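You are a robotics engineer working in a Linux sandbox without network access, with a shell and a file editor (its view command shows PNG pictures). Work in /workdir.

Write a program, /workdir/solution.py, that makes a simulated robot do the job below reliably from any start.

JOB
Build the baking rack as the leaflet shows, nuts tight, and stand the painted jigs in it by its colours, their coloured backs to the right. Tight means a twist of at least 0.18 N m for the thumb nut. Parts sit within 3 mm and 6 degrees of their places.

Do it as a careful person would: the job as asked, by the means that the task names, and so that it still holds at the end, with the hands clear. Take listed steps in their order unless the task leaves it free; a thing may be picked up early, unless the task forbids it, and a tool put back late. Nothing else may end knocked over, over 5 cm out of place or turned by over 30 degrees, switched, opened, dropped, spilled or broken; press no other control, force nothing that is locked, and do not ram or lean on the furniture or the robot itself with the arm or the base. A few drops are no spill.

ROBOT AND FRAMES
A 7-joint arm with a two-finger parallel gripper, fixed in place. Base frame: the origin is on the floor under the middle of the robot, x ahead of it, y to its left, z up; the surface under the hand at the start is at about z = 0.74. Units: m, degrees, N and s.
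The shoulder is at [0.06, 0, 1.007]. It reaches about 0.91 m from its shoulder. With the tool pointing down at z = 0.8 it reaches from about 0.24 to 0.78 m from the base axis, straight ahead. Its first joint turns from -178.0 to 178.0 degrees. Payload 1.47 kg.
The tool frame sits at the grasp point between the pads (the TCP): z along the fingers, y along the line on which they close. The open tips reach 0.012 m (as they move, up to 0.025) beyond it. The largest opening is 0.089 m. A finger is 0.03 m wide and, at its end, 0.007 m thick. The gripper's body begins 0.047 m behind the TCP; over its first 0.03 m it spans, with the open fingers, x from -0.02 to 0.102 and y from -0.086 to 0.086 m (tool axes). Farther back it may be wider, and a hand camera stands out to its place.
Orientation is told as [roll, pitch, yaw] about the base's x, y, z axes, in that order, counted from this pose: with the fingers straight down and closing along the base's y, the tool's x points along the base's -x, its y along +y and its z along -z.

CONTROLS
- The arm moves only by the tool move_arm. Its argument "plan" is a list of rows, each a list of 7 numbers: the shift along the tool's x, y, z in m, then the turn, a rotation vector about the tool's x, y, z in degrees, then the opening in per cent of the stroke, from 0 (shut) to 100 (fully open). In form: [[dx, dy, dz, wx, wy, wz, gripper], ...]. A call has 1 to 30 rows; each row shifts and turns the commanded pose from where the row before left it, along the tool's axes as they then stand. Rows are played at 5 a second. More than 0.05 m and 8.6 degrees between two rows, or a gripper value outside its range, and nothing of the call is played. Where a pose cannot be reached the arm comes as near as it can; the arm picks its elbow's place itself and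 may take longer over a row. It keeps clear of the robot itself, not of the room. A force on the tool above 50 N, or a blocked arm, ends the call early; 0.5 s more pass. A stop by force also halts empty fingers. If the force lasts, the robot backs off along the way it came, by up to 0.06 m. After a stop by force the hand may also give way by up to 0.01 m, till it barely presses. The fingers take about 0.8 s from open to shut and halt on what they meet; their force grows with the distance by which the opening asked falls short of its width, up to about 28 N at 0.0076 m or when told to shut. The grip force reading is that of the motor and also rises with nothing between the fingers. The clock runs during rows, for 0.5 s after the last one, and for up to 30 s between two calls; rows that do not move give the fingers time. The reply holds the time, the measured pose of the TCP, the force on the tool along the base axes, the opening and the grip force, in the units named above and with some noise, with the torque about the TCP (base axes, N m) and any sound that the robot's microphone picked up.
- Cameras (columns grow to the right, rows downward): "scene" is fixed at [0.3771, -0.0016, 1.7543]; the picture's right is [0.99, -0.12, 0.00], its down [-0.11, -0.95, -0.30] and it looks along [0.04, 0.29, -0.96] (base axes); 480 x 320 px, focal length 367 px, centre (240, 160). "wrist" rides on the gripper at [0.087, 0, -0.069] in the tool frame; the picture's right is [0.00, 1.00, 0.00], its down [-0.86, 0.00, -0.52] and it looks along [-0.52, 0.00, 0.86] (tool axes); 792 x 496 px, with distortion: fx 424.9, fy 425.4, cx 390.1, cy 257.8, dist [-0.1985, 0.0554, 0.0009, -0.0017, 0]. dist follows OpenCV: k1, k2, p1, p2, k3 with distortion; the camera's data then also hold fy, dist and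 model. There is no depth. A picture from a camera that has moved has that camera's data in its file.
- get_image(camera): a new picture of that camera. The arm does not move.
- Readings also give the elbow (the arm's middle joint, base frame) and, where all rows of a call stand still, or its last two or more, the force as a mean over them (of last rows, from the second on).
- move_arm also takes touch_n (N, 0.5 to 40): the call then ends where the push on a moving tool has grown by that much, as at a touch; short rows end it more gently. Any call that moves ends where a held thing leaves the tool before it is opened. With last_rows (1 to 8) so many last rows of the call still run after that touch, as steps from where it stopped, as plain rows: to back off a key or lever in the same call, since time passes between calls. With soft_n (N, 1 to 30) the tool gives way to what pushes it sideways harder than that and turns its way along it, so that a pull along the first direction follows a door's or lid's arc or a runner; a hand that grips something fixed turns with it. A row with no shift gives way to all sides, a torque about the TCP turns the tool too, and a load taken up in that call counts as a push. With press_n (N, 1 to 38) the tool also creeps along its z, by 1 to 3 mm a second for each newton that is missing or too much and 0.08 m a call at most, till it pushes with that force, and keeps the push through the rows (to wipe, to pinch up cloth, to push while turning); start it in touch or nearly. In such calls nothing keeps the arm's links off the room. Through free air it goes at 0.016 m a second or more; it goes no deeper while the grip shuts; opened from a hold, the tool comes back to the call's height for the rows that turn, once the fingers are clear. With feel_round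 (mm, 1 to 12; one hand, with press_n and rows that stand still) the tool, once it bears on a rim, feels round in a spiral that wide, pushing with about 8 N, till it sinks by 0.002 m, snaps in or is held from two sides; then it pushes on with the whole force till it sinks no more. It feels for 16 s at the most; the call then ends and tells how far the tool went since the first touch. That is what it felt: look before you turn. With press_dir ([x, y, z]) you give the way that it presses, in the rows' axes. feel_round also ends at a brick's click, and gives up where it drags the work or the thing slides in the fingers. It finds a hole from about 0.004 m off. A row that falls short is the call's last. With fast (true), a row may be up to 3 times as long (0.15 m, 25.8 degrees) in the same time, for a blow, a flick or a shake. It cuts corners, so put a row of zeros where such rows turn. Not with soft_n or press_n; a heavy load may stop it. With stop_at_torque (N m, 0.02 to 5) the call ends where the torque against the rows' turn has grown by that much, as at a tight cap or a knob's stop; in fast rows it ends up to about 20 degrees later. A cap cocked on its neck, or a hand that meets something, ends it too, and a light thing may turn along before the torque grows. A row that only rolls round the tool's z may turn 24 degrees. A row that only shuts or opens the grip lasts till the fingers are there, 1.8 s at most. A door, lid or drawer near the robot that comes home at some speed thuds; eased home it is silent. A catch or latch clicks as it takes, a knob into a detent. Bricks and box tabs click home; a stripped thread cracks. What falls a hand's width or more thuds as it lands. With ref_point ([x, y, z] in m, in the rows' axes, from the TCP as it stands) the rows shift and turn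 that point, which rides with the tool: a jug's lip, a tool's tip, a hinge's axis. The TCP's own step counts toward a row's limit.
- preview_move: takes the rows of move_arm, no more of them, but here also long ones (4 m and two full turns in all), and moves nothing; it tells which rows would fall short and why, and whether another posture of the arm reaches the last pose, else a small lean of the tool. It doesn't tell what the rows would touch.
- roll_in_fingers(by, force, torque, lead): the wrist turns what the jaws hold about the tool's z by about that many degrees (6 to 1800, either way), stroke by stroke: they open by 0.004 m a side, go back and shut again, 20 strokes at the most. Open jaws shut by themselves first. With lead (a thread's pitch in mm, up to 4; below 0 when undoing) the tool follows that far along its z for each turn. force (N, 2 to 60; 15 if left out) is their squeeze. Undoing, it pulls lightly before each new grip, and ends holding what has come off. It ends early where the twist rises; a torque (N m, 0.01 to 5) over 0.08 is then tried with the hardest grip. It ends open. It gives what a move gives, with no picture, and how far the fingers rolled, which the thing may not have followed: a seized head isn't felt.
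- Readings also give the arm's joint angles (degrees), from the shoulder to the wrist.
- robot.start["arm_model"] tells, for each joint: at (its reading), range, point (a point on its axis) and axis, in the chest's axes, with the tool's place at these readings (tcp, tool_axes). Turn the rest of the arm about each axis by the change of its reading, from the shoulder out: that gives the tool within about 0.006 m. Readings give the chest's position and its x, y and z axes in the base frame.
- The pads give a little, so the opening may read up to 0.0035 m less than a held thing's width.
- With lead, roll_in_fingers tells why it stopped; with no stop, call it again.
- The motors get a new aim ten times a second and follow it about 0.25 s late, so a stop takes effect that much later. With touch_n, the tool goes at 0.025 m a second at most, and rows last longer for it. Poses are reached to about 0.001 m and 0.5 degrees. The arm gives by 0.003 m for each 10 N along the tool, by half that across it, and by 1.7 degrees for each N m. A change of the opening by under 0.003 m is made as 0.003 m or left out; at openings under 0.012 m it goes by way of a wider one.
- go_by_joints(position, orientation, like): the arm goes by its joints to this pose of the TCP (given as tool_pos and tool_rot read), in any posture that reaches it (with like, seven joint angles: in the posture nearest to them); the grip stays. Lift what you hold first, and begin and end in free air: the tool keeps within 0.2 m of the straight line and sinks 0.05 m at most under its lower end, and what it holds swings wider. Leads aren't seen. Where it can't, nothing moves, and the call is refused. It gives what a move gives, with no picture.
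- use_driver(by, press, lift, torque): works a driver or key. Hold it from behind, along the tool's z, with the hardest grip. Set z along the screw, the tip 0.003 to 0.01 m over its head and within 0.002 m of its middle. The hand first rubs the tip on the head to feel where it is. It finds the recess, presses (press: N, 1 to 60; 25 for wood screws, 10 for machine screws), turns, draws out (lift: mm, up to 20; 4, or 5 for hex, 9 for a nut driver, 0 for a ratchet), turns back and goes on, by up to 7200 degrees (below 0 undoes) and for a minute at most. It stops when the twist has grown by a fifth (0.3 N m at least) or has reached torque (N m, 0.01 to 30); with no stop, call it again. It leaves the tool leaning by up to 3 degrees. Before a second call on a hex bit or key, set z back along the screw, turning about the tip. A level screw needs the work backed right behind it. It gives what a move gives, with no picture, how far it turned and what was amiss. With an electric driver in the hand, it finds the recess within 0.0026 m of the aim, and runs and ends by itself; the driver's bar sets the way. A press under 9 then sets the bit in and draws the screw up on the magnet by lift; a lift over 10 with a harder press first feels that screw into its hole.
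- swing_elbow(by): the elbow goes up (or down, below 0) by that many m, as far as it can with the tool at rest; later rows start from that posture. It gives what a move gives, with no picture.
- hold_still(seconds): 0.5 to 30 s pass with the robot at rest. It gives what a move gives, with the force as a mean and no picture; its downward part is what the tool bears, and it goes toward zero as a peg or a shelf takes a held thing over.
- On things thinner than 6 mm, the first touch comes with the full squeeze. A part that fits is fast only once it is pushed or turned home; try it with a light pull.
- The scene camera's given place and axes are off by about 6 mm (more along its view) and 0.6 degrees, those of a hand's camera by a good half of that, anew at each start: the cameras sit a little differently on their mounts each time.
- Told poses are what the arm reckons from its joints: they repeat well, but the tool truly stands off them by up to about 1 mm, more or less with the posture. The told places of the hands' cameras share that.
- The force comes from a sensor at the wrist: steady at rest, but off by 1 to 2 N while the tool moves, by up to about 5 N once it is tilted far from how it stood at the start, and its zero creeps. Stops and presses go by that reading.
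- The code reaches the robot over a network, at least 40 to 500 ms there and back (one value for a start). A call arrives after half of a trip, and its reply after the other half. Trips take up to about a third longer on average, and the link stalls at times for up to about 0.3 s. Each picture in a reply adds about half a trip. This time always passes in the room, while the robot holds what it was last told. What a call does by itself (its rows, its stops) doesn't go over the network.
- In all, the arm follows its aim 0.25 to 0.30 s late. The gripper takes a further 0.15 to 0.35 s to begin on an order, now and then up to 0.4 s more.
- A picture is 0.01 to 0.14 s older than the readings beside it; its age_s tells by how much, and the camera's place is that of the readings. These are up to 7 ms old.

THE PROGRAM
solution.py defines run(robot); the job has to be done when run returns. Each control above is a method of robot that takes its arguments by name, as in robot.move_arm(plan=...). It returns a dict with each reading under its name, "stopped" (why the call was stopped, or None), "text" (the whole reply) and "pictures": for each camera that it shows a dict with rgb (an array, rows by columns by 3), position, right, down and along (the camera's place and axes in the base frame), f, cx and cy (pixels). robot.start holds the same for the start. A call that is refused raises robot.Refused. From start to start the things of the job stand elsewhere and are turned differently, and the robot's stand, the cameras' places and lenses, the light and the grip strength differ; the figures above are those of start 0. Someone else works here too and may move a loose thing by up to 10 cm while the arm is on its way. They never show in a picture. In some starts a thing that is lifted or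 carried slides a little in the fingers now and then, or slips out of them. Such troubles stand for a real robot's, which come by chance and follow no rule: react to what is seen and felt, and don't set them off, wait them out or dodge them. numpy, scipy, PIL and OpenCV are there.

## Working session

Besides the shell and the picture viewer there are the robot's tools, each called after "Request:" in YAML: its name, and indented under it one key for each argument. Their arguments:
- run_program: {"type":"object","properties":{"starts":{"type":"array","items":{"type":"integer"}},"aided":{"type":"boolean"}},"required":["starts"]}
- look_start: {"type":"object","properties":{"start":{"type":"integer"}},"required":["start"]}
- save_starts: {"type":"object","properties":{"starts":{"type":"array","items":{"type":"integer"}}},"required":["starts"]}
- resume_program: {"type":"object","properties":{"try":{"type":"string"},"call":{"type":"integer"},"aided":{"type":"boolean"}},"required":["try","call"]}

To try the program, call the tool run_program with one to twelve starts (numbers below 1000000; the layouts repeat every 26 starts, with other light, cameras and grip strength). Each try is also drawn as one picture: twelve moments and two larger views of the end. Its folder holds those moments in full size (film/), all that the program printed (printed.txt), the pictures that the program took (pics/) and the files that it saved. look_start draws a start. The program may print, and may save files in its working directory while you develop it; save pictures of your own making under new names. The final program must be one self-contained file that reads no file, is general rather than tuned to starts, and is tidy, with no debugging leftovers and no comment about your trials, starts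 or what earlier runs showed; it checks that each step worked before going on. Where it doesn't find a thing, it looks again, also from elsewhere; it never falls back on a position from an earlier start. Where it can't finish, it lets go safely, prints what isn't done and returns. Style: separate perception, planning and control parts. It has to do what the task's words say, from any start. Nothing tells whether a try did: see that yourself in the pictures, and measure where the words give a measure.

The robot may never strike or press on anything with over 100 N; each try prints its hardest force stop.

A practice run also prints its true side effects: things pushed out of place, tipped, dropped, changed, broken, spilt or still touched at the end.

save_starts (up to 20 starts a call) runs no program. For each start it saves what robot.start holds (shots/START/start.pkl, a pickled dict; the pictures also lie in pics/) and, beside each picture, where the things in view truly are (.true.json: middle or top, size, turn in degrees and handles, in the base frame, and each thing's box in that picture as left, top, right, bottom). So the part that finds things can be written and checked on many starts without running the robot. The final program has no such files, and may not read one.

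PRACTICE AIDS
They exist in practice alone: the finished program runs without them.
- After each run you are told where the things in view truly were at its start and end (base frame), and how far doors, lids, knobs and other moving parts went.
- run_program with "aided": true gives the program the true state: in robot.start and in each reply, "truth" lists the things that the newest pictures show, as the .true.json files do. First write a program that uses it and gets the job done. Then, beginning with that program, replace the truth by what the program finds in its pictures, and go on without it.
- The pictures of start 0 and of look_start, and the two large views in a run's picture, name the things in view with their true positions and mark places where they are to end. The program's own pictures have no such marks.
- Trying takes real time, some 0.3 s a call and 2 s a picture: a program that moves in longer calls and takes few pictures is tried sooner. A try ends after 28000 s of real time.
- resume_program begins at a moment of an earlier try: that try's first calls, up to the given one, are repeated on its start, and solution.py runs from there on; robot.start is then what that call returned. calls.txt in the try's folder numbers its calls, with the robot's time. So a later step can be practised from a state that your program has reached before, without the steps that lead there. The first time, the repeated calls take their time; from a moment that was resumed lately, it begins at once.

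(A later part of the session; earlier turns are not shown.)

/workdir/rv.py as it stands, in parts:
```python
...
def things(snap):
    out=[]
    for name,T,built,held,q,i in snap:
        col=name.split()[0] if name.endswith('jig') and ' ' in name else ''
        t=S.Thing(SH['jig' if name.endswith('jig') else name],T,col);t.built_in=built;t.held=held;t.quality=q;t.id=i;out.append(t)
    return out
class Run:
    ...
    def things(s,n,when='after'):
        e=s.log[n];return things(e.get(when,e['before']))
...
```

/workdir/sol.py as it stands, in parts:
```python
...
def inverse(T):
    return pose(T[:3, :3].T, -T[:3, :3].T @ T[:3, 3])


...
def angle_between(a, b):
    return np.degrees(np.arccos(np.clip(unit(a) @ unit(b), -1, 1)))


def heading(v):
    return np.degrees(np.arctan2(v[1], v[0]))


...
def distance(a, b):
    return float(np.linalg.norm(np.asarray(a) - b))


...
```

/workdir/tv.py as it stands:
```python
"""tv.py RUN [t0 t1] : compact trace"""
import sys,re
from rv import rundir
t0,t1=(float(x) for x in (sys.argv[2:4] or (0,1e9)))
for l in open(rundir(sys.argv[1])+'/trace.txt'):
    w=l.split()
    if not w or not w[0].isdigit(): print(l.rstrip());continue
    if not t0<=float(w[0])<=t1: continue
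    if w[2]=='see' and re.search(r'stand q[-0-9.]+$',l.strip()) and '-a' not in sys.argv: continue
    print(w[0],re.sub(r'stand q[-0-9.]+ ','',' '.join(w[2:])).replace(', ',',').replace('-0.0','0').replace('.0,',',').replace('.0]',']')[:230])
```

```bash
cd /workdir; python tv.py 18_26 720 1100 | cut -c1-170 | head -40; echo; python tv.py 18_40 1150 1215| cut -c1-170; echo; python tv.py 18_29 1455 1870| cut -c1-150
```

```text
725 roll 146.0 dz-0.4 the twist at the wrist rose to the torque asked for
735 result [106,36,75.5] q1.00 misfit 0.00
735 PLAN front left nut :: nut@[215.1,-167.8,8.1] up1.00 q1.00 F1>1/0.7 ((2.7,-1),0) pad[0,8] open9
752 grip w23.7 f26
756 stop move_arm stopped in row 5: the held thing left the tool; the commanded pose is now the measured one
756 !! transfer Trouble the nut slipped out of the fingers
766 PLAN front left nut :: nut@[280.5,-78,8.1] up1.00 q1.00 F1>1/0 ((2.7,-1),0) pad[0,8] open9
782 grip w25.6 f26
786 hold 73 [0,0,0] [0,0,0] q-0.47
793 hold 74 [0,0,0] [0,0,0] q07
797 lower short 3.1 [0.5,-0.9,-0.1] probe
797 seat True [0.1,0,6.1] [0.5,-0.9,-0.1]
862 roll 1080.0 dz-2.7 None
925 roll 960.0 dz-1.8 None
951 roll 147.0 dz-0.4 the twist at the wrist rose to the torque asked for
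961 result [-106,-36,49.5] q1.00 misfit 0.00
999 SEARCH lost 1
999 PLAN front right nut :: None
1037 SEARCH lost 1
1037 PLAN front right nut :: None
1074 SEARCH lost 1
1074 PLAN front right nut :: None

1150 result [-106,-36,49.5] q1.00 misfit 0.00
1150 PLAN front right nut :: nut@[195.8,-235.4,13.1] up07 q1.00 T4>5/5.2 ((2.7,-1),-90) pad[6,8] open9
1167 grip w23.9 f28
1171 hold 94 [0,0,0] [0,0,0] q-0.47
1181 hold 95 [0,0,0] [0,0,0] q-0.47
1185 lower short 1.9 [1.7,0.4,0.1] seat
1185 seat True [1,0.1,0.6] [1.7,0.4,0.1]
1196 see [96,97] ~nut[0.6,-1.5,0.3]q0.48
1196 PLAN front right nut :: nut@[65.9,-176.6,13.6] up-0.16 q0.48 T9>1/6.9 ((2.7,-1),90) pad[0,8] open9
1200 !! approach Stale
1206 PLAN front right nut :: nut@[65.9,-176.6,13.6] up-0.16 q0.25 T9>1/6.9 ((2.7,-1),90) pad[0,8] open9
1211 !! approach Stale

1455 result [-51.8,36,104.3] q1.00 misfit 0.00
1455 PLAN rear jig 3 (pink) :: pink jig@[267.6,194.2,5.3] up00 q1.00 F60>30/5.4 (('edges',1),-30) pad[-11.6,3.3] open9
1475 grip w20.8 f28
1479 hold 126 [0.3,-0.2,0.3] [-0.1,0.1,0.1] q0.64
1479 true [-0.1,0.2,-0.2] [0.2,-0.1,-0.3] 90 90
1489 hold 127 [0,0,0] [0,0,0] q0.00
1489 true [1.2,0.4,0.4] [1.2,0.4,0.4] 4 4
1493 lower short 21.3 [0,-0.3,0.7] probe
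1497 lower short 21.2 [0,-0.2,0.8] probe
1500 lower short 24.2 [0,-0.1,-0.5] probe
1503 lower short 21.5 [0.6,0.6,0.3] probe
1506 lower short 21.3 [0.1,0.5,0.2] probe
1509 lower short 24.6 [-0.1,-0.7,0.5] probe
1512 lower short 21.1 [0.7,0,0] probe
1512 seat False [1.8,3.3,21.1] [0.7,0,0]
1514 hold 128 [0,0,0] [0,0,0] q0.22
1514 true [-1,-1.8,0.7] [-1,-1.8,0.7] 7 4
1519 hold 129 [0,0,0] [0,0,0] q0.09
1519 true [0.4,0.4,-0.1] [0.4,0.4,-0.1] 7 4
1523 lower short 21.8 [-0.1,-0.9,1] probe
1526 lower short 21.4 [0.5,0.3,-0.1] probe
1529 lower short 25.2 [-0.1,-0.8,0.1] probe
1532 lower short 21.7 [0.3,-0.4,0.3] probe
1536 lower short 22.1 [0.9,0.2,0] probe
1538 lower short 25.0 [-0.7,-0.9,0.5] probe
1542 lower short 21.3 [1,0.5,-0.1] probe
1542 seat False [2.4,3.4,21.3] [1,0.5,-0.1]
1543 hold 130 [0,0,0] [0,0,0] q0.21
1543 true [-0.6,-0.3,-0.4] [-0.6,-0.3,-0.4] 9 4
1548 hold 131 [0,0,0] [0,0,0] q0.13
1548 true [-0.4,0.3,0.2] [-0.4,0.3,0.2] 9 4
1552 lower short 24.5 [-0.1,-0.1,0.6] probe
1555 lower short 24.4 [-0.2,-0.8,0.4] probe
1558 lower short 24.0 [0,-0.9,0.1] probe
1562 seat True [-2.3,1.6,0.8] [-1.7,-2,0.6]
1573 see [132,133] ~pink jig[0,10.7,-42.5]q1.00
1573 result [-8.9,27.8,61.8] q1.00 misfit 12.51
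1573 PLAN rear jig 3 (pink) :: pink jig@[209.1,-131.3,5.8] up0.02 q1.00 drag55/9.3
1588 lower short 4.3 [-0.1,-0.8,0.2] drag
1603 see [136,137] ~pink jig[26.2,-18.9,0.6]q1.00
1603 PLAN rear jig 3 (pink) :: pink jig@[232.3,-139.3,6.4] up0.04 q1.00 drag35/10.8
1619 lower short 3.7 [-0.1,-0.9,0.6] drag
1633 see [140,141] ~pink jig[26.1,-16.4,0.7]q1.00
1633 PLAN rear jig 3 (pink) :: pink jig@[237.1,-146.4,7.2] up0.05 q1.00 drag25/12.8
1648 lower short 2.7 [-0.3,-0.9,0.4] drag
1661 see [144,145] ~pink jig[23,-2.1,-0.5]q1.00
1661 PLAN rear jig 3 (pink) :: pink jig@[240.8,-149.3,6.7] up0.02 q1.00 drag35/14.8
1677 lower short 3.4 [-0.3,-0.7,-0.2] drag
1690 see [148,149] ~pink jig[22.5,-4.3,0.6]q1.00
1690 PLAN rear jig 3 (pink) :: pink jig@[255.7,-154.2,7.2] up0.02 q1.00 drag25/16.6
1707 lower short 2.7 [-0.4,-0.7,0.4] drag
1719 see [152,153] ~pink jig[3,0.9,-0.4]q1.00
1719 PLAN rear jig 3 (pink) :: pink jig@[257.8,-158,6.8] up0.00 q1.00 S1>90/13.1 (('edges',1),90) pad[-11.6,3.3] open9
1738 grip w21.3 f28
1741 hold 156 [0,0,0] [0,0,0] q0.22
1741 true [-0.1,0.9,-1.6] [-0.1,0.9,-1.6] 88 90
1750 hold 157 [0,0,0] [0,0,0] q01
1750 true [1.8,2.6,0.4] [1.8,2.6,0.4] 5 4
1755 lower short 19.0 [-0.1,0.5,-1.8] probe
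1758 lower short 17.0 [-0.6,1.3,-2.1] probe
1761 lower short 25.2 [-0.3,0.4,-0.3] probe
1765 lower short 17.7 [-0.2,1.5,-0.6] probe
1769 lower short 14.9 [0.1,0.9,-0.3] probe
1769 seat True [-1.2,0.5,14.9] [0.1,0.9,-0.3]
1782 see [158,159] ~pink jig[-1.5,-4.2,0.7]q1.00
1782 PLAN rear jig 3 (pink) :: pink jig@[50.2,40.2,105] up0.99 q1.00 F3>3/0.4 (('flanks',1),0) pad[0,12] open9
1798 grip w12.5 f28
1802 hold 162 [0,0,0] [0,0,0] q0.13
1802 true [-0.2,0.6,-0.1] [-0.2,0.6,-0.1] 8 8
1810 hold 163 [0,0,0] [0,0,0] q03
1810 true [1.1,1.2,-0.3] [1.1,1.2,-0.3] 3 4
1814 lower short 16.4 [0.1,-1.3,-0.5] probe
1814 seat True [0.8,-0.3,16.4] [0.1,-1.3,-0.5]
1824 see [164,165] ~pink jig[6,-5.3,12.5]q1.00
1824 result [-23.8,36.2,116.8] q1.00 misfit 4.25
1824 PLAN rear jig 3 (pink) :: pink jig@[-23.8,36.2,116.8] up0.99 q1.00 F1>3/0 (('flanks',1),0) pad[0,12] open9
1838 grip w12.5 f28
1841 hold 168 [0,0,0] [0,0,0] q-0.32
1841 true [0.9,0.7,-0.3] [0.9,0.7,-0.3] 27 7
1846 hold 169 [0,0,0] [0,0,0] q-0.33
1846 true [1.1,0.8,0.1] [1.1,0.8,0.1] 24 4
1850 lower short 17.4 [-0.5,-1,-0.8] probe
1856 seat True [-2.2,-1.8,1] [-0.7,-0.3,-0.3]
1866 see [170,171] ~pink jig[-10,0.7,-8.5]q1.00
1866 result [-7.7,41.9,95.8] q1.00 misfit 3.75
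1866 PLAN rear jig 3 (pink) :: pink jig@[-7.7,41.9,95.8] up0.99 q1.00 F1>3/0.0 (('flanks',1),0) pad[0,12] open9
```

```bash
cd /workdir; cat > t.py <<'E'
import pickle,numpy as np,sys
from rv import *
for r,ns in (('18_29',[123,124,125,126,127,128,129,131,157,158,163]),):
    R=Run(r)
    for n in ns:
        e=R.log[n];th=R.things(n,'before');h=[t for t in th if t.held]
        if h: P=e['tool']@S.inverse(e['hold'])
        else: P=[t for t in th if t.name=='pink jig' and not t.built_in][0].pose
        u=min(e['truth'],key=lambda u:S.distance(u['centre'],P[:3,3]))
        print(n,bool(h),'belief hx %.1f hy %.1f hz %.1f'%(S.heading(P[:3,0]),S.heading(P[:3,1]),S.heading(P[:3,2])),{k:v for k,v in u.items() if k not in('name','box')})
    print([ (u['name'][:5],u['yaw'],u['tilt'],u['size']) for u in R.log[129]['truth']])
E
python t.py
```

```text
123 False belief hx 18.0 hy 59.4 hz 108.0 {'centre': [0.451, 0.469, 0.745], 'size': [0.031, 0.012, 0.079], 'yaw': 18.0, 'tilt': 88, 'foot_top_z': [0.734, 0.755]}
124 False belief hx 18.0 hy 59.4 hz 108.0 {'centre': [0.451, 0.469, 0.745], 'size': [0.031, 0.012, 0.079], 'yaw': 18.0, 'tilt': 88, 'foot_top_z': [0.734, 0.755]}
125 False belief hx 18.0 hy 59.4 hz 108.0 {'centre': [0.451, 0.469, 0.745], 'size': [0.031, 0.012, 0.079], 'yaw': 18.0, 'tilt': 88, 'foot_top_z': [0.734, 0.755]}
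126 True belief hx 10.3 hy 13.5 hz -79.7 {'centre': [0.185, 0.301, 0.89], 'size': [0.031, 0.012, 0.079], 'yaw': 11.0, 'tilt': 90, 'foot_top_z': [0.88, 0.9]}
127 True belief hx 140.0 hy -130.0 hz -41.3 {'centre': [0.497, 0.223, 0.86], 'size': [0.031, 0.012, 0.079], 'yaw': 126.0, 'tilt': 4, 'foot_top_z': [0.82, 0.901]}
128 True belief hx 140.3 hy -129.7 hz -40.8 {'centre': [0.495, 0.224, 0.923], 'size': [0.031, 0.012, 0.079], 'yaw': 126.0, 'tilt': 7, 'foot_top_z': [0.882, 0.964]}
129 True belief hx 139.8 hy -130.2 hz -40.4 {'centre': [0.496, 0.223, 0.86], 'size': [0.031, 0.012, 0.079], 'yaw': 126.0, 'tilt': 7, 'foot_top_z': [0.819, 0.901]}
131 True belief hx 140.1 hy -129.9 hz -38.9 {'centre': [0.495, 0.223, 0.86], 'size': [0.031, 0.012, 0.079], 'yaw': 126.0, 'tilt': 9, 'foot_top_z': [0.819, 0.901]}
157 True belief hx -40.1 hy 49.9 hz 138.3 {'centre': [0.461, 0.255, 0.86], 'size': [0.031, 0.012, 0.079], 'yaw': -33.0, 'tilt': 5, 'foot_top_z': [0.819, 0.901]}
158 False belief hx -40.1 hy 49.9 hz 139.8 {'centre': [0.457, 0.253, 0.822], 'size': [0.031, 0.012, 0.079], 'yaw': -40.0, 'tilt': 7, 'foot_top_z': [0.781, 0.864]}
163 True belief hx 140.1 hy -129.9 hz -39.4 {'centre': [0.496, 0.223, 0.859], 'size': [0.031, 0.012, 0.079], 'yaw': 139.0, 'tilt': 3, 'foot_top_z': [0.819, 0.9]}
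[('bakin', 140.0, 0, [0.25, 0.125, 0.078]), ('slott', -40.0, 0, [0.236, 0.018, 0.028]), ('short', 116.0, 0, [0.015, 0.015, 0.024]), ('short', 111.0, 0, [0.015, 0.015, 0.024]), ('slott', -40.0, 0, [0.236, 0.018, 0.028]), ('long ', -155.0, 0, [0.015, 0.015, 0.05]), ('long ', -96.0, 0, [0.015, 0.015, 0.05]), ('blue ', 140.0, 7, [0.031, 0.012, 0.079]), ('bronz', -47.0, 90, [0.031, 0.012, 0.079]), ('pink ', 18.0, 88, [0.031, 0.012, 0.079]), ('bronz', 140.0, 6, [0.031, 0.012, 0.079]), ('blue ', -47.0, 90, [0.031, 0.012, 0.079]), ('bronz', 152.0, 90, [0.031, 0.012, 0.079]), ('green', -45.0, 6, [0.031, 0.012, 0.079]), ('pink ', 126.0, 7, [0.031, 0.012, 0.079]), ('green', -45.0, 6, [0.031, 0.012, 0.079])]
```

```bash
cd /workdir; cat > t.py <<'E'
import pickle,numpy as np,sys
from rv import *
for r in ('18_27','18_29','18_30','18_41'):
    R=Run(r);last=None
    for n,e in enumerate(R.log):
        th=R.things(n,'before');h=[t for t in th if t.held and t.shape is S.JIG]
        if not h: continue
        P=e['tool']@S.inverse(e['hold'])
        if P[2,2]<.9: continue
        u=min(e['truth'],key=lambda u:S.distance(u['centre'],P[:3,3]))
        if S.distance(u['centre'],P[:3,3])>.01: continue
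        H=e['hold'];key=(h[0].id,np.round(H[:3,:3],1).tobytes())
        edge=abs(H[0,1])>.7
        if not edge and key==last: continue
        last=key
        print(r,n,'edge' if edge else 'flank','w%.1f'%(e['width']*1e3),'spin %.0f'%((u['yaw']-S.heading(P[:3,0])+180)%360-180),'tilt',u['tilt'],round(S.angle_between(P[:3,2],S.Z)),'toolz in jig',H[:3,2].round(2),'y',H[:3,1].round(2))
E
python t.py
```

```text
18_27 91 flank w12.5 spin 1 tilt 6 7 toolz in jig [-0.12  0.   -0.99] y [0. 1. 0.]
18_27 103 flank w12.2 spin -0 tilt 6 7 toolz in jig [-0.12  0.   -0.99] y [0. 1. 0.]
18_27 109 flank w12.5 spin -1 tilt 6 7 toolz in jig [-0.12  0.   -0.99] y [0. 1. 0.]
18_27 116 edge w20.8 spin -13 tilt 4 4 toolz in jig [-0.07 -0.87 -0.5 ] y [-0.99 -0.01  0.16]
18_27 117 edge w20.8 spin -13 tilt 6 4 toolz in jig [-0.07 -0.87 -0.5 ] y [-0.99 -0.01  0.16]
18_27 118 edge w20.8 spin -13 tilt 6 4 toolz in jig [-0.07 -0.87 -0.5 ] y [-0.99 -0.01  0.16]
18_27 119 edge w20.8 spin -12 tilt 8 4 toolz in jig [-0.07 -0.87 -0.5 ] y [-0.99 -0.01  0.16]
18_27 120 edge w20.8 spin -12 tilt 8 4 toolz in jig [-0.07 -0.87 -0.5 ] y [-0.99 -0.01  0.16]
18_27 121 edge w20.8 spin -12 tilt 15 4 toolz in jig [-0.07 -0.87 -0.5 ] y [-0.99 -0.01  0.16]
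18_27 122 edge w20.8 spin -11 tilt 15 4 toolz in jig [-0.07 -0.87 -0.5 ] y [-0.99 -0.01  0.16]
18_27 123 edge w20.8 spin -11 tilt 27 4 toolz in jig [-0.07 -0.87 -0.5 ] y [-0.99 -0.01  0.16]
18_27 124 edge w20.8 spin -11 tilt 27 4 toolz in jig [-0.07 -0.87 -0.5 ] y [-0.99 -0.01  0.16]
18_27 195 flank w12.5 spin -1 tilt 7 6 toolz in jig [-0.12  0.   -0.99] y [0. 1. 0.]
18_27 208 edge w20.8 spin -4 tilt 4 4 toolz in jig [ 0.07 -0.85 -0.52] y [-0.97 -0.17  0.14]
18_27 213 flank w12.5 spin -2 tilt 6 7 toolz in jig [-0.12  0.   -0.99] y [ 0. -1.  0.]
18_27 227 edge w20.8 spin -10 tilt 3 4 toolz in jig [-0.02 -0.86 -0.5 ] y [-0.99 -0.07  0.16]
18_27 228 edge w20.8 spin -9 tilt 5 4 toolz in jig [-0.02 -0.86 -0.5 ] y [-0.99 -0.07  0.16]
18_27 229 edge w20.8 spin -9 tilt 5 4 toolz in jig [-0.02 -0.86 -0.5 ] y [-0.99 -0.07  0.16]
18_27 230 edge w20.8 spin -7 tilt 6 4 toolz in jig [-0.02 -0.86 -0.5 ] y [-0.99 -0.07  0.16]
18_27 231 edge w20.8 spin -7 tilt 6 4 toolz in jig [-0.02 -0.86 -0.5 ] y [-0.99 -0.07  0.16]
18_27 236 flank w12.5 spin -1 tilt 6 7 toolz in jig [-0.12  0.   -0.99] y [ 0. -1.  0.]
18_27 237 flank w12.5 spin -0 tilt 3 4 toolz in jig [-0.12  0.   -0.99] y [-0. -1.  0.]
18_27 249 edge w20.8 spin -9 tilt 3 4 toolz in jig [-0.01 -0.86 -0.5 ] y [-0.98 -0.08  0.16]
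18_27 250 edge w20.8 spin -8 tilt 6 4 toolz in jig [-0.01 -0.86 -0.5 ] y [-0.98 -0.08  0.16]
18_27 251 edge w20.8 spin -8 tilt 5 4 toolz in jig [-0.01 -0.86 -0.5 ] y [-0.98 -0.08  0.16]
18_27 256 flank w12.2 spin -7 tilt 9 7 toolz in jig [-0.12  0.   -0.99] y [ 0. -1.  0.]
18_27 275 edge w20.8 spin -13 tilt 5 4 toolz in jig [-0.03  0.97 -0.26] y [ 0.99 -0.01 -0.16]
18_27 276 edge w20.8 spin -12 tilt 6 4 toolz in jig [-0.03  0.97 -0.26] y [ 0.99 -0.01 -0.16]
18_27 277 edge w20.8 spin -12 tilt 6 4 toolz in jig [-0.03  0.97 -0.26] y [ 0.99 -0.01 -0.16]
18_27 278 edge w20.8 spin -11 tilt 7 4 toolz in jig [-0.03  0.97 -0.26] y [ 0.99 -0.01 -0.16]
18_27 279 edge w20.8 spin -11 tilt 7 4 toolz in jig [-0.03  0.97 -0.26] y [ 0.99 -0.01 -0.16]
18_27 280 edge w20.8 spin -10 tilt 8 4 toolz in jig [-0.03  0.97 -0.26] y [ 0.99 -0.01 -0.16]
18_27 281 edge w20.8 spin -10 tilt 8 4 toolz in jig [-0.03  0.97 -0.26] y [ 0.99 -0.01 -0.16]
18_29 114 flank w12.5 spin 0 tilt 6 7 toolz in jig [-0.12  0.   -0.99] y [0. 1. 0.]
18_29 120 flank w12.5 spin -0 tilt 6 8 toolz in jig [-0.12  0.   -0.99] y [0. 1. 0.]
18_29 127 edge w20.8 spin -14 tilt 4 4 toolz in jig [-0.13 -0.5  -0.86] y [ 0.99  0.   -0.16]
18_29 128 edge w20.8 spin -14 tilt 7 4 toolz in jig [-0.13 -0.5  -0.86] y [ 0.99  0.   -0.16]
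18_29 129 edge w20.8 spin -14 tilt 7 4 toolz in jig [-0.13 -0.5  -0.86] y [ 0.99  0.   -0.16]
18_29 130 edge w20.8 spin -14 tilt 9 4 toolz in jig [-0.13 -0.5  -0.86] y [ 0.99  0.   -0.16]
18_29 131 edge w20.8 spin -14 tilt 9 4 toolz in jig [-0.13 -0.5  -0.86] y [ 0.99  0.   -0.16]
18_29 157 edge w21.3 spin 7 tilt 5 4 toolz in jig [ 0.06  1.   -0.01] y [ 0.99 -0.06 -0.16]
18_29 162 flank w12.5 spin -1 tilt 8 8 toolz in jig [-0.12  0.   -0.99] y [0. 1. 0.]
18_29 212 edge w20.8 spin -13 tilt 3 4 toolz in jig [-0.02 -0.97 -0.26] y [-0.99 -0.02  0.16]
18_29 213 edge w20.8 spin -13 tilt 5 4 toolz in jig [-0.02 -0.97 -0.26] y [-0.99 -0.02  0.16]
18_29 214 edge w20.8 spin -13 tilt 5 4 toolz in jig [-0.02 -0.97 -0.26] y [-0.99 -0.02  0.16]
18_29 215 edge w20.8 spin -13 tilt 4 4 toolz in jig [-0.02 -0.97 -0.26] y [-0.99 -0.02  0.16]
18_29 216 edge w20.8 spin -13 tilt 4 4 toolz in jig [-0.02 -0.97 -0.26] y [-0.99 -0.02  0.16]
18_29 217 edge w20.8 spin -13 tilt 5 4 toolz in jig [-0.02 -0.97 -0.26] y [-0.99 -0.02  0.16]
18_29 218 edge w20.8 spin -13 tilt 5 4 toolz in jig [-0.02 -0.97 -0.26] y [-0.99 -0.02  0.16]
18_29 219 edge w20.8 spin -12 tilt 4 4 toolz in jig [-0.02 -0.97 -0.26] y [-0.99 -0.02  0.16]
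18_29 227 edge w20.8 spin -10 tilt 4 4 toolz in jig [-0.02 -0.86 -0.5 ] y [-0.99 -0.07  0.16]
18_29 228 edge w20.8 spin -10 tilt 5 4 toolz in jig [-0.02 -0.86 -0.5 ] y [-0.99 -0.07  0.16]
18_29 229 edge w20.8 spin -10 tilt 5 4 toolz in jig [-0.02 -0.86 -0.5 ] y [-0.99 -0.07  0.16]
18_29 230 edge w20.8 spin -6 tilt 5 4 toolz in jig [-0.02 -0.86 -0.5 ] y [-0.99 -0.07  0.16]
18_29 231 edge w20.8 spin -7 tilt 5 4 toolz in jig [-0.02 -0.86 -0.5 ] y [-0.99 -0.07  0.16]
18_29 306 flank w12.5 spin -1 tilt 6 8 toolz in jig [-0.12  0.   -0.99] y [0. 1. 0.]
18_29 312 flank w12.5 spin -0 tilt 6 7 toolz in jig [-0.12  0.   -0.99] y [0. 1. 0.]
18_29 319 edge w20.8 spin -13 tilt 3 4 toolz in jig [-0.1  -0.71 -0.7 ] y [ 0.99  0.02 -0.16]
18_29 320 edge w20.8 spin -13 tilt 6 4 toolz in jig [-0.1  -0.71 -0.7 ] y [ 0.99  0.02 -0.16]
18_29 321 edge w20.8 spin -13 tilt 6 4 toolz in jig [-0.1  -0.71 -0.7 ] y [ 0.99  0.02 -0.16]
18_29 322 edge w20.8 spin -12 tilt 8 4 toolz in jig [-0.1  -0.71 -0.7 ] y [ 0.99  0.02 -0.16]
18_29 323 edge w20.8 spin -12 tilt 8 4 toolz in jig [-0.1  -0.71 -0.7 ] y [ 0.99  0.02 -0.16]
18_29 324 edge w20.8 spin -12 tilt 8 4 toolz in jig [-0.1  -0.71 -0.7 ] y [ 0.99  0.02 -0.16]
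18_29 325 edge w20.8 spin -12 tilt 8 4 toolz in jig [-0.1  -0.71 -0.7 ] y [ 0.99  0.02 -0.16]
18_29 326 edge w20.8 spin -11 tilt 4 4 toolz in jig [-0.1  -0.71 -0.7 ] y [ 0.99  0.02 -0.16]
18_29 327 edge w20.8 spin -11 tilt 4 4 toolz in jig [-0.1  -0.71 -0.7 ] y [ 0.99  0.02 -0.16]
18_29 334 edge w20.8 spin 10 tilt 4 4 toolz in jig [-0.1   0.72 -0.69] y [-0.99  0.01  0.15]
18_29 335 edge w20.8 spin 10 tilt 4 4 toolz in jig [-0.1   0.72 -0.69] y [-0.99  0.01  0.15]
18_29 336 edge w20.8 spin 10 tilt 4 4 toolz in jig [-0.1   0.72 -0.69] y [-0.99  0.01  0.15]
18_29 337 edge w20.8 spin 9 tilt 6 4 toolz in jig [-0.1   0.72 -0.69] y [-0.99  0.01  0.15]
18_29 338 edge w20.8 spin 9 tilt 6 4 toolz in jig [-0.1   0.72 -0.69] y [-0.99  0.01  0.15]
18_29 339 edge w20.8 spin 8 tilt 7 4 toolz in jig [-0.1   0.72 -0.69] y [-0.99  0.01  0.15]
18_29 340 edge w20.8 spin 8 tilt 7 4 toolz in jig [-0.1   0.72 -0.69] y [-0.99  0.01  0.15]
18_29 341 edge w20.8 spin 8 tilt 7 4 toolz in jig [-0.1   0.72 -0.69] y [-0.99  0.01  0.15]
18_29 342 edge w20.8 spin 8 tilt 7 4 toolz in jig [-0.1   0.72 -0.69] y [-0.99  0.01  0.15]
18_30 86 flank w12.4 spin 0 tilt 6 7 toolz in jig [-0.12  0.   -0.99] y [ 0. -1.  0.]
18_30 98 flank w12.4 spin 0 tilt 6 8 toolz in jig [-0.12  0.   -0.99] y [ 0. -1.  0.]
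18_30 119 edge w20.8 spin -13 tilt 3 4 toolz in jig [-0.12 -0.5  -0.86] y [ 0.99  0.02 -0.16]
18_30 120 edge w20.8 spin -13 tilt 7 4 toolz in jig [-0.12 -0.5  -0.86] y [ 0.99  0.02 -0.16]
18_30 121 edge w20.8 spin -13 tilt 6 4 toolz in jig [-0.12 -0.5  -0.86] y [ 0.99  0.02 -0.16]
18_30 122 edge w20.8 spin -11 tilt 4 4 toolz in jig [-0.12 -0.5  -0.86] y [ 0.99  0.02 -0.16]
18_30 123 edge w20.8 spin -11 tilt 4 4 toolz in jig [-0.12 -0.5  -0.86] y [ 0.99  0.02 -0.16]
18_30 124 edge w20.8 spin -10 tilt 4 4 toolz in jig [-0.12 -0.5  -0.86] y [ 0.99  0.02 -0.16]
18_30 125 edge w20.8 spin -10 tilt 4 4 toolz in jig [-0.12 -0.5  -0.86] y [ 0.99  0.02 -0.16]
18_30 126 edge w20.8 spin -8 tilt 6 4 toolz in jig [-0.12 -0.5  -0.86] y [ 0.99  0.02 -0.16]
18_30 127 edge w20.8 spin -7 tilt 6 4 toolz in jig [-0.12 -0.5  -0.86] y [ 0.99  0.02 -0.16]
18_30 184 edge w20.8 spin -11 tilt 3 4 toolz in jig [-0.11 -0.5  -0.86] y [ 0.99  0.05 -0.16]
18_30 185 edge w20.8 spin -10 tilt 4 4 toolz in jig [-0.11 -0.5  -0.86] y [ 0.99  0.05 -0.16]
18_30 186 edge w20.8 spin -10 tilt 4 4 toolz in jig [-0.11 -0.5  -0.86] y [ 0.99  0.05 -0.16]
18_30 187 edge w20.8 spin -10 tilt 6 4 toolz in jig [-0.11 -0.5  -0.86] y [ 0.99  0.05 -0.16]
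18_30 188 edge w20.8 spin -10 tilt 6 4 toolz in jig [-0.11 -0.5  -0.86] y [ 0.99  0.05 -0.16]
18_30 189 edge w20.8 spin -8 tilt 15 4 toolz in jig [-0.11 -0.5  -0.86] y [ 0.99  0.05 -0.16]
18_30 190 edge w20.8 spin -8 tilt 15 4 toolz in jig [-0.11 -0.5  -0.86] y [ 0.99  0.05 -0.16]
18_30 330 flank w12.0 spin 0 tilt 6 8 toolz in jig [-0.12  0.   -0.99] y [ 0. -1.  0.]
18_30 336 flank w12.4 spin 1 tilt 6 8 toolz in jig [-0.12  0.   -0.99] y [ 0. -1.  0.]
18_30 349 edge w20.8 spin -8 tilt 3 4 toolz in jig [ 0.01 -0.86 -0.51] y [-0.98 -0.1   0.15]
18_30 350 edge w20.8 spin -6 tilt 5 4 toolz in jig [ 0.01 -0.86 -0.51] y [-0.98 -0.1   0.15]
18_30 351 edge w20.8 spin -6 tilt 5 4 toolz in jig [ 0.01 -0.86 -0.51] y [-0.98 -0.1   0.15]
18_30 356 flank w12.4 spin 2 tilt 7 7 toolz in jig [-0.12  0.   -0.99] y [ 0. -1.  0.]
18_30 367 edge w20.8 spin -19 tilt 3 4 toolz in jig [-0.16 -0.86 -0.48] y [-0.98  0.1   0.16]
18_30 368 edge w20.8 spin -18 tilt 8 4 toolz in jig [-0.16 -0.86 -0.48] y [-0.98  0.1   0.16]
18_30 369 edge w20.8 spin -18 tilt 8 4 toolz in jig [-0.16 -0.86 -0.48] y [-0.98  0.1   0.16]
18_30 370 edge w20.8 spin -16 tilt 13 4 toolz in jig [-0.16 -0.86 -0.48] y [-0.98  0.1   0.16]
18_30 371 edge w20.8 spin -16 tilt 13 4 toolz in jig [-0.16 -0.86 -0.48] y [-0.98  0.1   0.16]
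18_30 372 edge w20.8 spin -15 tilt 24 4 toolz in jig [-0.16 -0.86 -0.48] y [-0.98  0.1   0.16]
18_30 373 edge w20.8 spin -15 tilt 24 4 toolz in jig [-0.16 -0.86 -0.48] y [-0.98  0.1   0.16]
18_41 80 flank w12.5 spin 0 tilt 5 8 toolz in jig [-0.12  0.   -0.99] y [0. 1. 0.]
18_41 86 flank w12.5 spin 0 tilt 6 7 toolz in jig [-0.12  0.   -0.99] y [0. 1. 0.]
18_41 93 flank w8.3 spin 1 tilt 4 4 toolz in jig [-0.12 -0.   -0.99] y [-0.  1.  0.]
18_41 99 edge w20.8 spin -11 tilt 5 4 toolz in jig [ 0.02 -0.96 -0.26] y [-0.99 -0.06  0.16]
18_41 100 edge w20.8 spin -11 tilt 5 4 toolz in jig [ 0.02 -0.96 -0.26] y [-0.99 -0.06  0.16]
18_41 101 edge w20.8 spin -11 tilt 5 4 toolz in jig [ 0.02 -0.96 -0.26] y [-0.99 -0.06  0.16]
18_41 102 edge w20.8 spin -11 tilt 7 4 toolz in jig [ 0.02 -0.96 -0.26] y [-0.99 -0.06  0.16]
18_41 103 edge w20.8 spin -11 tilt 7 4 toolz in jig [ 0.02 -0.96 -0.26] y [-0.99 -0.06  0.16]
18_41 104 edge w20.8 spin -10 tilt 6 4 toolz in jig [ 0.02 -0.96 -0.26] y [-0.99 -0.06  0.16]
18_41 105 edge w20.8 spin -10 tilt 6 4 toolz in jig [ 0.02 -0.96 -0.26] y [-0.99 -0.06  0.16]
18_41 106 edge w20.8 spin -11 tilt 5 4 toolz in jig [ 0.02 -0.96 -0.26] y [-0.99 -0.06  0.16]
18_41 107 edge w20.8 spin -11 tilt 5 5 toolz in jig [ 0.02 -0.96 -0.26] y [-0.99 -0.06  0.16]
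18_41 183 edge w20.8 spin -7 tilt 2 4 toolz in jig [ 0.06 -0.96 -0.27] y [-0.98 -0.1   0.16]
18_41 184 edge w20.8 spin -6 tilt 6 4 toolz in jig [ 0.06 -0.96 -0.27] y [-0.98 -0.1   0.16]
18_41 185 edge w20.8 spin -6 tilt 5 4 toolz in jig [ 0.06 -0.96 -0.27] y [-0.98 -0.1   0.16]
18_41 190 flank w11.9 spin -4 tilt 8 7 toolz in jig [-0.12  0.   -0.99] y [ 0. -1.  0.]
18_41 192 flank w11.9 spin -9 tilt 9 4 toolz in jig [-0.12  0.   -0.99] y [-0. -1.  0.]
18_41 330 flank w12.5 spin -0 tilt 6 7 toolz in jig [-0.12  0.   -0.99] y [0. 1. 0.]
18_41 343 edge w20.1 spin 5 tilt 2 4 toolz in jig [-0.53 -0.73 -0.42] y [-0.84  0.48  0.23]
18_41 348 flank w12.5 spin -1 tilt 6 7 toolz in jig [-0.12  0.   -0.99] y [ 0. -1.  0.]
18_41 361 edge w20.8 spin -11 tilt 4 4 toolz in jig [-0.04 -0.87 -0.5 ] y [-0.99 -0.04  0.16]
18_41 362 edge w20.8 spin -11 tilt 4 4 toolz in jig [-0.04 -0.87 -0.5 ] y [-0.99 -0.04  0.16]
18_41 363 edge w20.8 spin -11 tilt 4 4 toolz in jig [-0.04 -0.87 -0.5 ] y [-0.99 -0.04  0.16]
18_41 364 edge w20.8 spin -10 tilt 4 4 toolz in jig [-0.04 -0.87 -0.5 ] y [-0.99 -0.04  0.16]
18_41 365 edge w20.8 spin -10 tilt 4 4 toolz in jig [-0.04 -0.87 -0.5 ] y [-0.99 -0.04  0.16]
18_41 366 edge w20.8 spin -10 tilt 6 4 toolz in jig [-0.04 -0.87 -0.5 ] y [-0.99 -0.04  0.16]
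18_41 367 edge w20.8 spin -9 tilt 6 4 toolz in jig [-0.04 -0.87 -0.5 ] y [-0.99 -0.04  0.16]
18_41 368 edge w20.8 spin -8 tilt 7 4 toolz in jig [-0.04 -0.87 -0.5 ] y [-0.99 -0.04  0.16]
18_41 369 edge w20.8 spin -8 tilt 7 4 toolz in jig [-0.04 -0.87 -0.5 ] y [-0.99 -0.04  0.16]
```

```bash
cd /workdir; cat src/50_reach.py offplan.py
```

```text
# ======================================================================================
# Planning: where the arm can be
# ======================================================================================

FULL_OPENING = 0.0888


class Kinematics:
    """The arm's joints, from the model that the robot gives. All methods take many postures."""

    FREE = [0, 1, 3, 4, 5, 6]                     # the third joint is chosen, not solved for

    def __init__(self, start):
        model = start["arm_model"]
        chest = pose(np.array(start["chest axes"]).T, start["chest position"])
        self.home, self.limits = np.array(model["at"]), np.array(model["range"])
        self.points = apply(chest, model["point"])
        self.axes = unit(model["axis"]) @ chest[:3, :3].T
        self.tool = chest @ pose(axes_from(model["tool_axes"][2], model["tool_axes"][0]), model["tcp"])
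        self.shoulder = self.points[1]
        self.known_postures = {}
        self.span = distance(self.points[1], self.points[3]) + distance(self.points[3], self.points[5])

    def forward(self, postures):
        """The tool's poses, and a point on each joint's axis and its direction."""
        angles = np.radians(postures - self.home)[..., None, None]
        skews = np.cross(np.eye(3), self.axes[:, None])
        steps = np.tile(np.eye(4), (len(postures), 7, 1, 1))
        steps[..., :3, :3] += np.sin(angles) * skews + (1 - np.cos(angles)) * (skews @ skews)
        steps[..., :3, 3] = self.points - (steps[..., :3, :3] @ self.points[..., None])[..., 0]
        for k in range(1, 7):
            steps[:, k] = steps[:, k - 1] @ steps[:, k]
        points = (steps[..., :3, :3] @ self.points[..., None])[..., 0] + steps[..., :3, 3]
        return steps[:, 6] @ self.tool, points, (steps[..., :3, :3] @ self.axes[..., None])[..., 0]

    def solve(self, target, seeds, rounds=22):
        """The postures near the seeds that put the tool on the target, and which of them do."""
        postures = np.array(seeds, float)
        for _ in range(rounds):
            tools, points, axes = self.forward(postures)
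            turn = target[:3, :3] @ tools[:, :3, :3].transpose(0, 2, 1)
            angle = np.arccos(np.clip((np.einsum("nii->n", turn) - 1) / 2, -1, 1))
            turn = unit((turn - turn.transpose(0, 2, 1))[:, (2, 0, 1), (1, 2, 0)]) * angle[:, None]
            error = np.hstack([target[:3, 3] - tools[:, :3, 3], 0.25 * turn])
            slopes = np.dstack([np.cross(axes, tools[:, None, :3, 3] - points), 0.25 * axes])[:, self.FREE]
            if np.abs(error).max() < 0.02 * MM:
                break
            step = np.linalg.solve(slopes @ slopes.transpose(0, 2, 1) + 1e-4 * np.eye(6),
                                   slopes @ error[..., None])[..., 0]
            step *= np.minimum(1, 0.5 / (np.abs(step).max(axis=1, keepdims=True) + 1e-9))
            postures[:, self.FREE] += np.degrees(step)
            postures = (postures + 180) % 360 - 180
        valid = (np.linalg.norm(error, axis=1) < 0.5 * MM) & (self.slack(postures).min(axis=1) > 3)
        return postures, valid

    def slack(self, postures):
        return np.minimum(postures - self.limits[:, 0], self.limits[:, 1] - postures)

    def tool_at(self, posture):
        return self.forward(posture[None])[0][0]

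    def postures_near(self, target):
        """As `postures`, but for any target close to this one."""
        key = (*np.round(target[:3, :3] * 8).ravel(), *np.round(target[:3, 3] / 0.025))
        if key not in self.known_postures:
            self.known_postures[key] = self.postures(target)[:4]
        return self.known_postures[key]

    def postures(self, target, swivels=(0, 30, -30, 60, -60)):
        """Postures that reach the target, each with a cost, the easiest first."""
        if distance(apply(target, (0, 0, -0.247)), self.shoulder) > self.span + 0.076:
            return []
        bearing = heading(target[:3, 3] - self.shoulder)
        seeds = [(bearing - swivel / 2, 15, swivel, 95, roll, bend, spin)
                 for swivel in swivels
                 for roll, bend in ((0, 70), (80, 60), (-80, 60), (0, -30)) for spin in (-90, 90)]
        postures, valid = self.solve(target, seeds)
        postures = postures[valid][np.unique(np.round(postures[valid] / 3), axis=0, return_index=True)[1]]
        costs = ((postures[:, 2] / 60) ** 2 + (postures[:, 4] / 90) ** 2 + (postures[:, 6] / 200) ** 2
                 + (np.maximum(0, 1 - self.slack(postures) / 25) ** 2).sum(axis=1) * 3
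                 + np.maximum(0, 1 - postures[:, 3] / 45) * 3 + (postures[:, 1] < -60) * 2)
        return [(costs[k], postures[k]) for k in np.argsort(costs)]

    def undersides(self, postures):
        """Points on the underside of the links beyond the upper arm."""
        _, points, axes = self.forward(postures)
        elbow, wrist = points[:, 3], points[:, 5]
        balls = [elbow + share * (wrist - elbow) for share in (0, 0.2, 0.4)]
        balls += [wrist - back * axes[:, 4] for back in (0.05, 0.1, 0.16, 0.22)]
        balls += [wrist + side * axes[:, 5] for side in (-0.025, 0.025)]
        ball = np.vstack([circle(60, 0, count=10), circle(44, -44, count=8), [(0, 0, -62)]]) * MM
        return (np.stack(balls, axis=1)[:, :, None] + ball).reshape(-1, 3)


def block_points(blocks, spacing):
    """Points all over blocks that are given by their x, y and z ranges in millimetres."""
    points = []
    for ranges in np.reshape(blocks, (-1, 3, 2)):
        steps = [np.linspace(low, high, int(abs(high - low) / spacing) + 2) for low, high in ranges]
        grid = np.stack(np.meshgrid(*steps), axis=-1).reshape(-1, 3)
        points.append(grid[(grid[..., None] == ranges).any(axis=(1, 2))] * MM)
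    return np.vstack(points)


@dataclass
class Hand:
    """Points on the hand, in the tool's frame: close together on the fingers, fewer on the rest."""
    corners: np.ndarray
    fingers: np.ndarray
    rest: np.ndarray

    def holding(self, points):
        return Hand(self.corners, self.fingers, np.vstack([self.rest, thinned(points, 8 * MM)]))

    def lowest(self, tool):
        return min(apply(tool, points)[:, 2].min() for points in (self.corners, self.rest))


@functools.lru_cache(64)
def hand_between(narrow, wide, margin=0):
    """The hand with its fingers anywhere between two openings, `margin` millimetres stouter."""
    inner, outer = narrow / 2 / MM, wide / 2 / MM + margin
    tip, root = fingertip(narrow) / MM, fingertip(wide) / MM
    rest = [(-23, 23, -52, 52, -80, -36), (-38, 38, -52, 52, -150, -72),                 # body
            (-57, -30, -19, 19, -112, -73), (-43, 43, -43, 43, -292, -145),
            (76, 112, -22, 22, -94, -56), (32, 92, -19, 19, -125, -87),                  # camera
            (-18, 18, -outer - 45, outer + 45, -90, root - 53)]                          # linkage
    pads, fingers = [], []
    for side in (1, -1):
        pads.append((-15 - margin, 15 + margin, side * inner, side * (outer + 7.6), root - 38, tip))
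        fingers += [(-11 - margin, 11 + margin, side * (inner + 7), side * (outer + 13), root - 38, root - 14),
                    (-19 - margin, 19 + margin, side * (inner + 2), side * (outer + 25), root - 56, root - 35)]
    return Hand(block_points(pads + fingers, 100),
                np.vstack([block_points(pads, 3.5), block_points(fingers, 6)]), block_points(rest, 14))


ROBOT_FOOT = Shape("robot's foot").block(75, 75, 300, 330, 0).finish(8)


class Terrain:
    """The height of all things, seen from above. What is clear of it can be reached from above."""

    def __init__(self, things, table, robot):
        foot = Thing(ROBOT_FOOT, pose(p=(*robot[:2], table)))
        points = np.vstack([thing.skin for thing in [*things, foot]])
        self.origin = points[:, :2].min(axis=0) - 12 * MM
        self.size = ((points[:, :2].max(axis=0) - self.origin) / MM + 12).astype(np.int32)   # in millimetres
        heights = np.full(self.size.prod(), table, np.float32)
        np.maximum.at(heights, self.cells(points), points[:, 2].astype(np.float32))
        self.fine, self.coarse = (
            cv2.dilate(heights.reshape(self.size[::-1]), cv2.getStructuringElement(cv2.MORPH_ELLIPSE, size))
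            .ravel() for size in ((4, 4), (15, 15)))

    def cells(self, points):
        column, row = (np.clip((points[..., k] - self.origin[k]) / MM, 0, self.size[k] - 1).astype(np.int32)
                       for k in (0, 1))
        return row * self.size[0] + column

    def height_at(self, points):
        return self.fine[self.cells(points)]

    def gaps(self, poses, points, heights):
        """For each pose, the least height of the points over the terrain."""
        placed = points @ poses[:, :3, :3].transpose(0, 2, 1) + poses[:, None, :3, 3]
        return (placed[..., 2] - heights[self.cells(placed)]).min(axis=1, initial=1)

    def clears(self, tools, hand, gap=0.0):
        """For each pose of the tool, whether the hand is clear of everything."""
        left = np.arange(len(tools))
        for points, heights, least in ((hand.corners, self.fine, 0), (hand.rest, self.coarse, 3 * MM),
                                       (hand.fingers, self.fine, 0)):
            left = left[self.gaps(tools[left], points, heights) > least + gap]
        return np.isin(np.arange(len(tools)), left)


TRAVEL_HEIGHT = 0.145         # over the table, of the lowest point of the hand and of what it holds


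@dataclass
class Station:
    """A pose of the tool, and a free pose above it with the posture for that."""
    tool: np.ndarray
    above: np.ndarray
    posture: np.ndarray
    cost: float
    opening: float = 0.0


class Reach:
    """Finds postures and routes among a fixed set of things."""

    def __init__(self, kinematics, things, table):
        self.kinematics, self.table = kinematics, table
        self.terrain = Terrain(things, table, kinematics.shoulder)

    def links_clear(self, postures):
        points = self.kinematics.undersides(np.array(postures))
        return self.terrain.gaps(np.eye(4)[None], points, self.terrain.coarse)[0] > 0

    def station(self, tool, hand):
        """How to come straight down to this pose from the travel height; None if there is no way."""
        rise = max(0.0, self.table + TRAVEL_HEIGHT - hand.lowest(tool))
        for cost, posture in self.kinematics.postures_near(tool):
            way = [posture]
            for share in (0, 0.3, 0.65, 1):
                solved, valid = self.kinematics.solve(shifted(tool, share * rise * Z), way[-1:], 7)
                if not valid[0] or np.abs(solved[0] - way[-1]).max() > 45:
                    break
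                way.append(solved[0])
            else:
                if self.links_clear(way[1:]):
                    return Station(tool, shifted(tool, rise * Z), way[-1], cost)
        return None

    def sweep_clear(self, start, end, hand):
        """Whether the arm may turn all its joints evenly from one posture to the other."""
        postures = np.linspace(start, end, int(np.abs(end - start).max() / 3) + 3)
        tools = self.kinematics.forward(postures)[0]
        gaps = self.terrain.gaps(tools, hand.rest, self.terrain.coarse)
        lows = np.array([hand.lowest(tool) for tool in tools])
        return (gaps.min() > min(0.03, gaps[0] - 0.004, gaps[-1] - 0.004)
                and lows.min() > min(self.table + TRAVEL_HEIGHT, lows[0], lows[-1]) - 0.012
                and self.links_clear(postures[1:-1]))

    def route(self, start, end, hand):
        """The postures to pass on the way from `start` to `end`; None if no way is clear."""
        if self.sweep_clear(start, end, hand):
            return [end]
        lifts = []
        for posture in (start, end):
            tool = self.kinematics.tool_at(posture)
            inward = unit((self.kinematics.shoulder - tool[:3, 3]) * (1, 1, 0))
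            inward *= np.clip(distance(tool[:2, 3], self.kinematics.shoulder[:2]) - 0.42, -0.05, 0.1)
            for up in (0.05, 0.13):
                solved, valid = self.kinematics.solve(shifted(tool, inward + up * Z), [posture])
                lifts.append(list(solved[valid]))
        middle = (start + end) / 2
        middle[1:6] = (-5, 0, 100, 0, 80)
        options = [lifts[0], lifts[2], lifts[0] + lifts[2], lifts[1] + lifts[3], [middle],
                   lifts[1] + [middle], [middle] + lifts[3], lifts[1] + [middle] + lifts[3]]
        for option in options:
            way = [start, *option, end]
            if all(self.sweep_clear(a, b, hand) for a, b in zip(way, way[1:])):
                return way[1:]
        return None

    def viewpoints(self, mount, target, span, headroom, blocks):
        """The stations from which the camera looks at the target, with the side that it is on."""
        hand, found = hand_between(FULL_OPENING, FULL_OPENING), []
        for slant, cost in ((31, 0), (14, 0.5), (48, 1)):
            for azimuth in range(0, 360, 30):
                back = rot(Z, azimuth) @ rot(Y, slant) @ Z
                tool = pose(axes_from(-back, np.cross(back, Z)), target + span * back) @ inverse(mount)
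                tool = shifted(tool, back / back[2] * max(0, self.table + headroom - hand.lowest(tool)))
                if self.terrain.clears(tool[None], hand, 0.02)[0]:
                    hidden = blocks.hide(apply(tool, mount[:3, 3]), target[None] + 5 * MM * Z)[0]
                    found += [(back, Station(tool, tool, posture, cost + effort + 4 * hidden))
                              for effort, posture in self.kinematics.postures(tool, (0,))[:1]
                              if self.links_clear([posture])]
            if sum(station.cost < 2.5 for _, station in found) >= 7:
                break
        return found
import os;os.environ['OPENBLAS_NUM_THREADS']='1'
from sol import *
import pickle,time,sys
SH={'stand':STAND,'bar':BAR,'holder':HOLDER,'board':PEG_BOARD,'board2':OTHER_BOARD,'leaflet':LEAFLET,'short':SHORT_SPACER,'long':LONG_SPACER,'nut':NUT}
def load(i,f='/workdir/fit2.pkl'):
    A=pickle.load(open(f,'rb'))[i or 100]
    th=[Thing(SH.get(k,JIG),T.copy(),'' if k in SH else k) for k,T,sc in A if not(k=='nut' and sc<.45)]
    L=[t for t in th if t.shape is LEAFLET][0];th.append(Thing(LEAFLET,L.pose@pose(p=(.62,0,0))))
    for t in th:
        if t.shape in SMALL_PARTS:
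            if t.shape is not JIG and abs(t.pose[2,2])>.995: t.pose[:3,:3]=turn_onto(t.pose[:3,2],Z*np.sign(t.pose[2,2]))@t.pose[:3,:3]
            low=t.skin[:,2].min()-.74
            if low<.002: t.pose[2,3]-=low
    return th,Kinematics(pickle.load(open(f'/workdir/shots/{i}/start.pkl','rb')))
class Sc:
    table=.74
    def __init__(s,th,i): s.things=th;s.stand=s.all(STAND)[0];s.F=s.all(LEAFLET)[0].pose@pose(p=(.014-.095*(i==5),-.1243,0))
    def all(s,sh): return [t for t in s.things if t.shape is sh]
    def on_table(s,p): q=apply(inverse(s.F),p);return (q[...,0]>-.317)&(q[...,1]>-.244)&(q[...,1]<.25)&(q[...,0]<.35)
    def others(s,*t): return [x for x in s.things if x not in t]
    def in_work_area(s,p): return apply(inverse(s.F),p)[...,0]<.345
    slots=Scene.slots
tilt=lambda T:round(np.degrees(np.arccos(-T[2,2]*.9999)))
def desc(p):
    if isinstance(p,Slide): return f"{'pull' if p.grasp else 'drag'}{distance(p.end[:3,3],p.pick.tool[:3,3])*1e3:.0f},{turn_between(p.end,p.pick.tool):.0f}/{p.cost:.1f}"
    return f"{'F' if p.goal.final else p.goal.base.shape.name[0].upper() if p.goal.base else 'T'}{tilt(p.pick.tool)}>{tilt(p.place.tool)}/{p.cost:.1f}"
if __name__=='__main__':
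  for i in map(int,sys.argv[1:]):
    th,kin=load(i);sc=Sc(th,i);steps=leaflet_steps();st=Strategy(kin,sc,steps);t0=time.time();out=[];q=kin.home
    for step in steps:
        todo=list(step)
        while todo:
            pl=st.next_place(todo);todo.remove(pl);log=[]
            if not any(map(pl.takes,th)): out.append('none:'+pl.shape.name);pl.part=1;continue
            for n in range(12):
                m=st.next_move(pl)
                if not m: pickle.dump(([(t.name,t.pose,t.built_in) for t in th],pl.name),open(f'v/fail{i}.pkl','wb'));log.append('FAIL%s'%[(apply(inverse(sc.F),t.centre)*1e3).round().tolist() for t in filter(pl.takes,th)]);break
                log.append(('' if pl.takes(m.part) else '*')+desc(m));m.part.handled+=1
                if isinstance(m,Slide):
                    M=m.end@inverse(m.pick.tool)
                    for t in ([sc.stand]+[t for t in th if t.built_in] if m.grasp else [m.part]): t.pose=M@t.pose
                    if m.grasp: sc.stand.handled+=1;log[-1]+='>%.0f'%(st.overreach(sc.stand.pose)*1e3)
                    continue
                P=st.planner(m.part)
                if not P.reach.route(q,m.pick.posture,hand_between(.03,.03)): log.append('NOROUTE1')
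                if not P.reach.route(m.pick.posture,m.place.posture,P.loaded_hand(m.grasp)): log.append('NOROUTE2')
                q=m.place.posture;m.part.pose=m.goal.pose@(inverse(JIG_ENTERING)@JIG_IN_SLOT if m.part.shape is JIG and m.goal.base else np.eye(4))
                if m.goal.final: m.part.built_in=True;pl.part=m.part;break
            else: log.append('LOOP')
            if len(log)>1 or not m or m.cost>2.5: out.append(pl.shape.name[0]+':'+' '.join(log))
    print(i,'%.0fs'%(time.time()-t0),' | '.join(out),flush=True)
```

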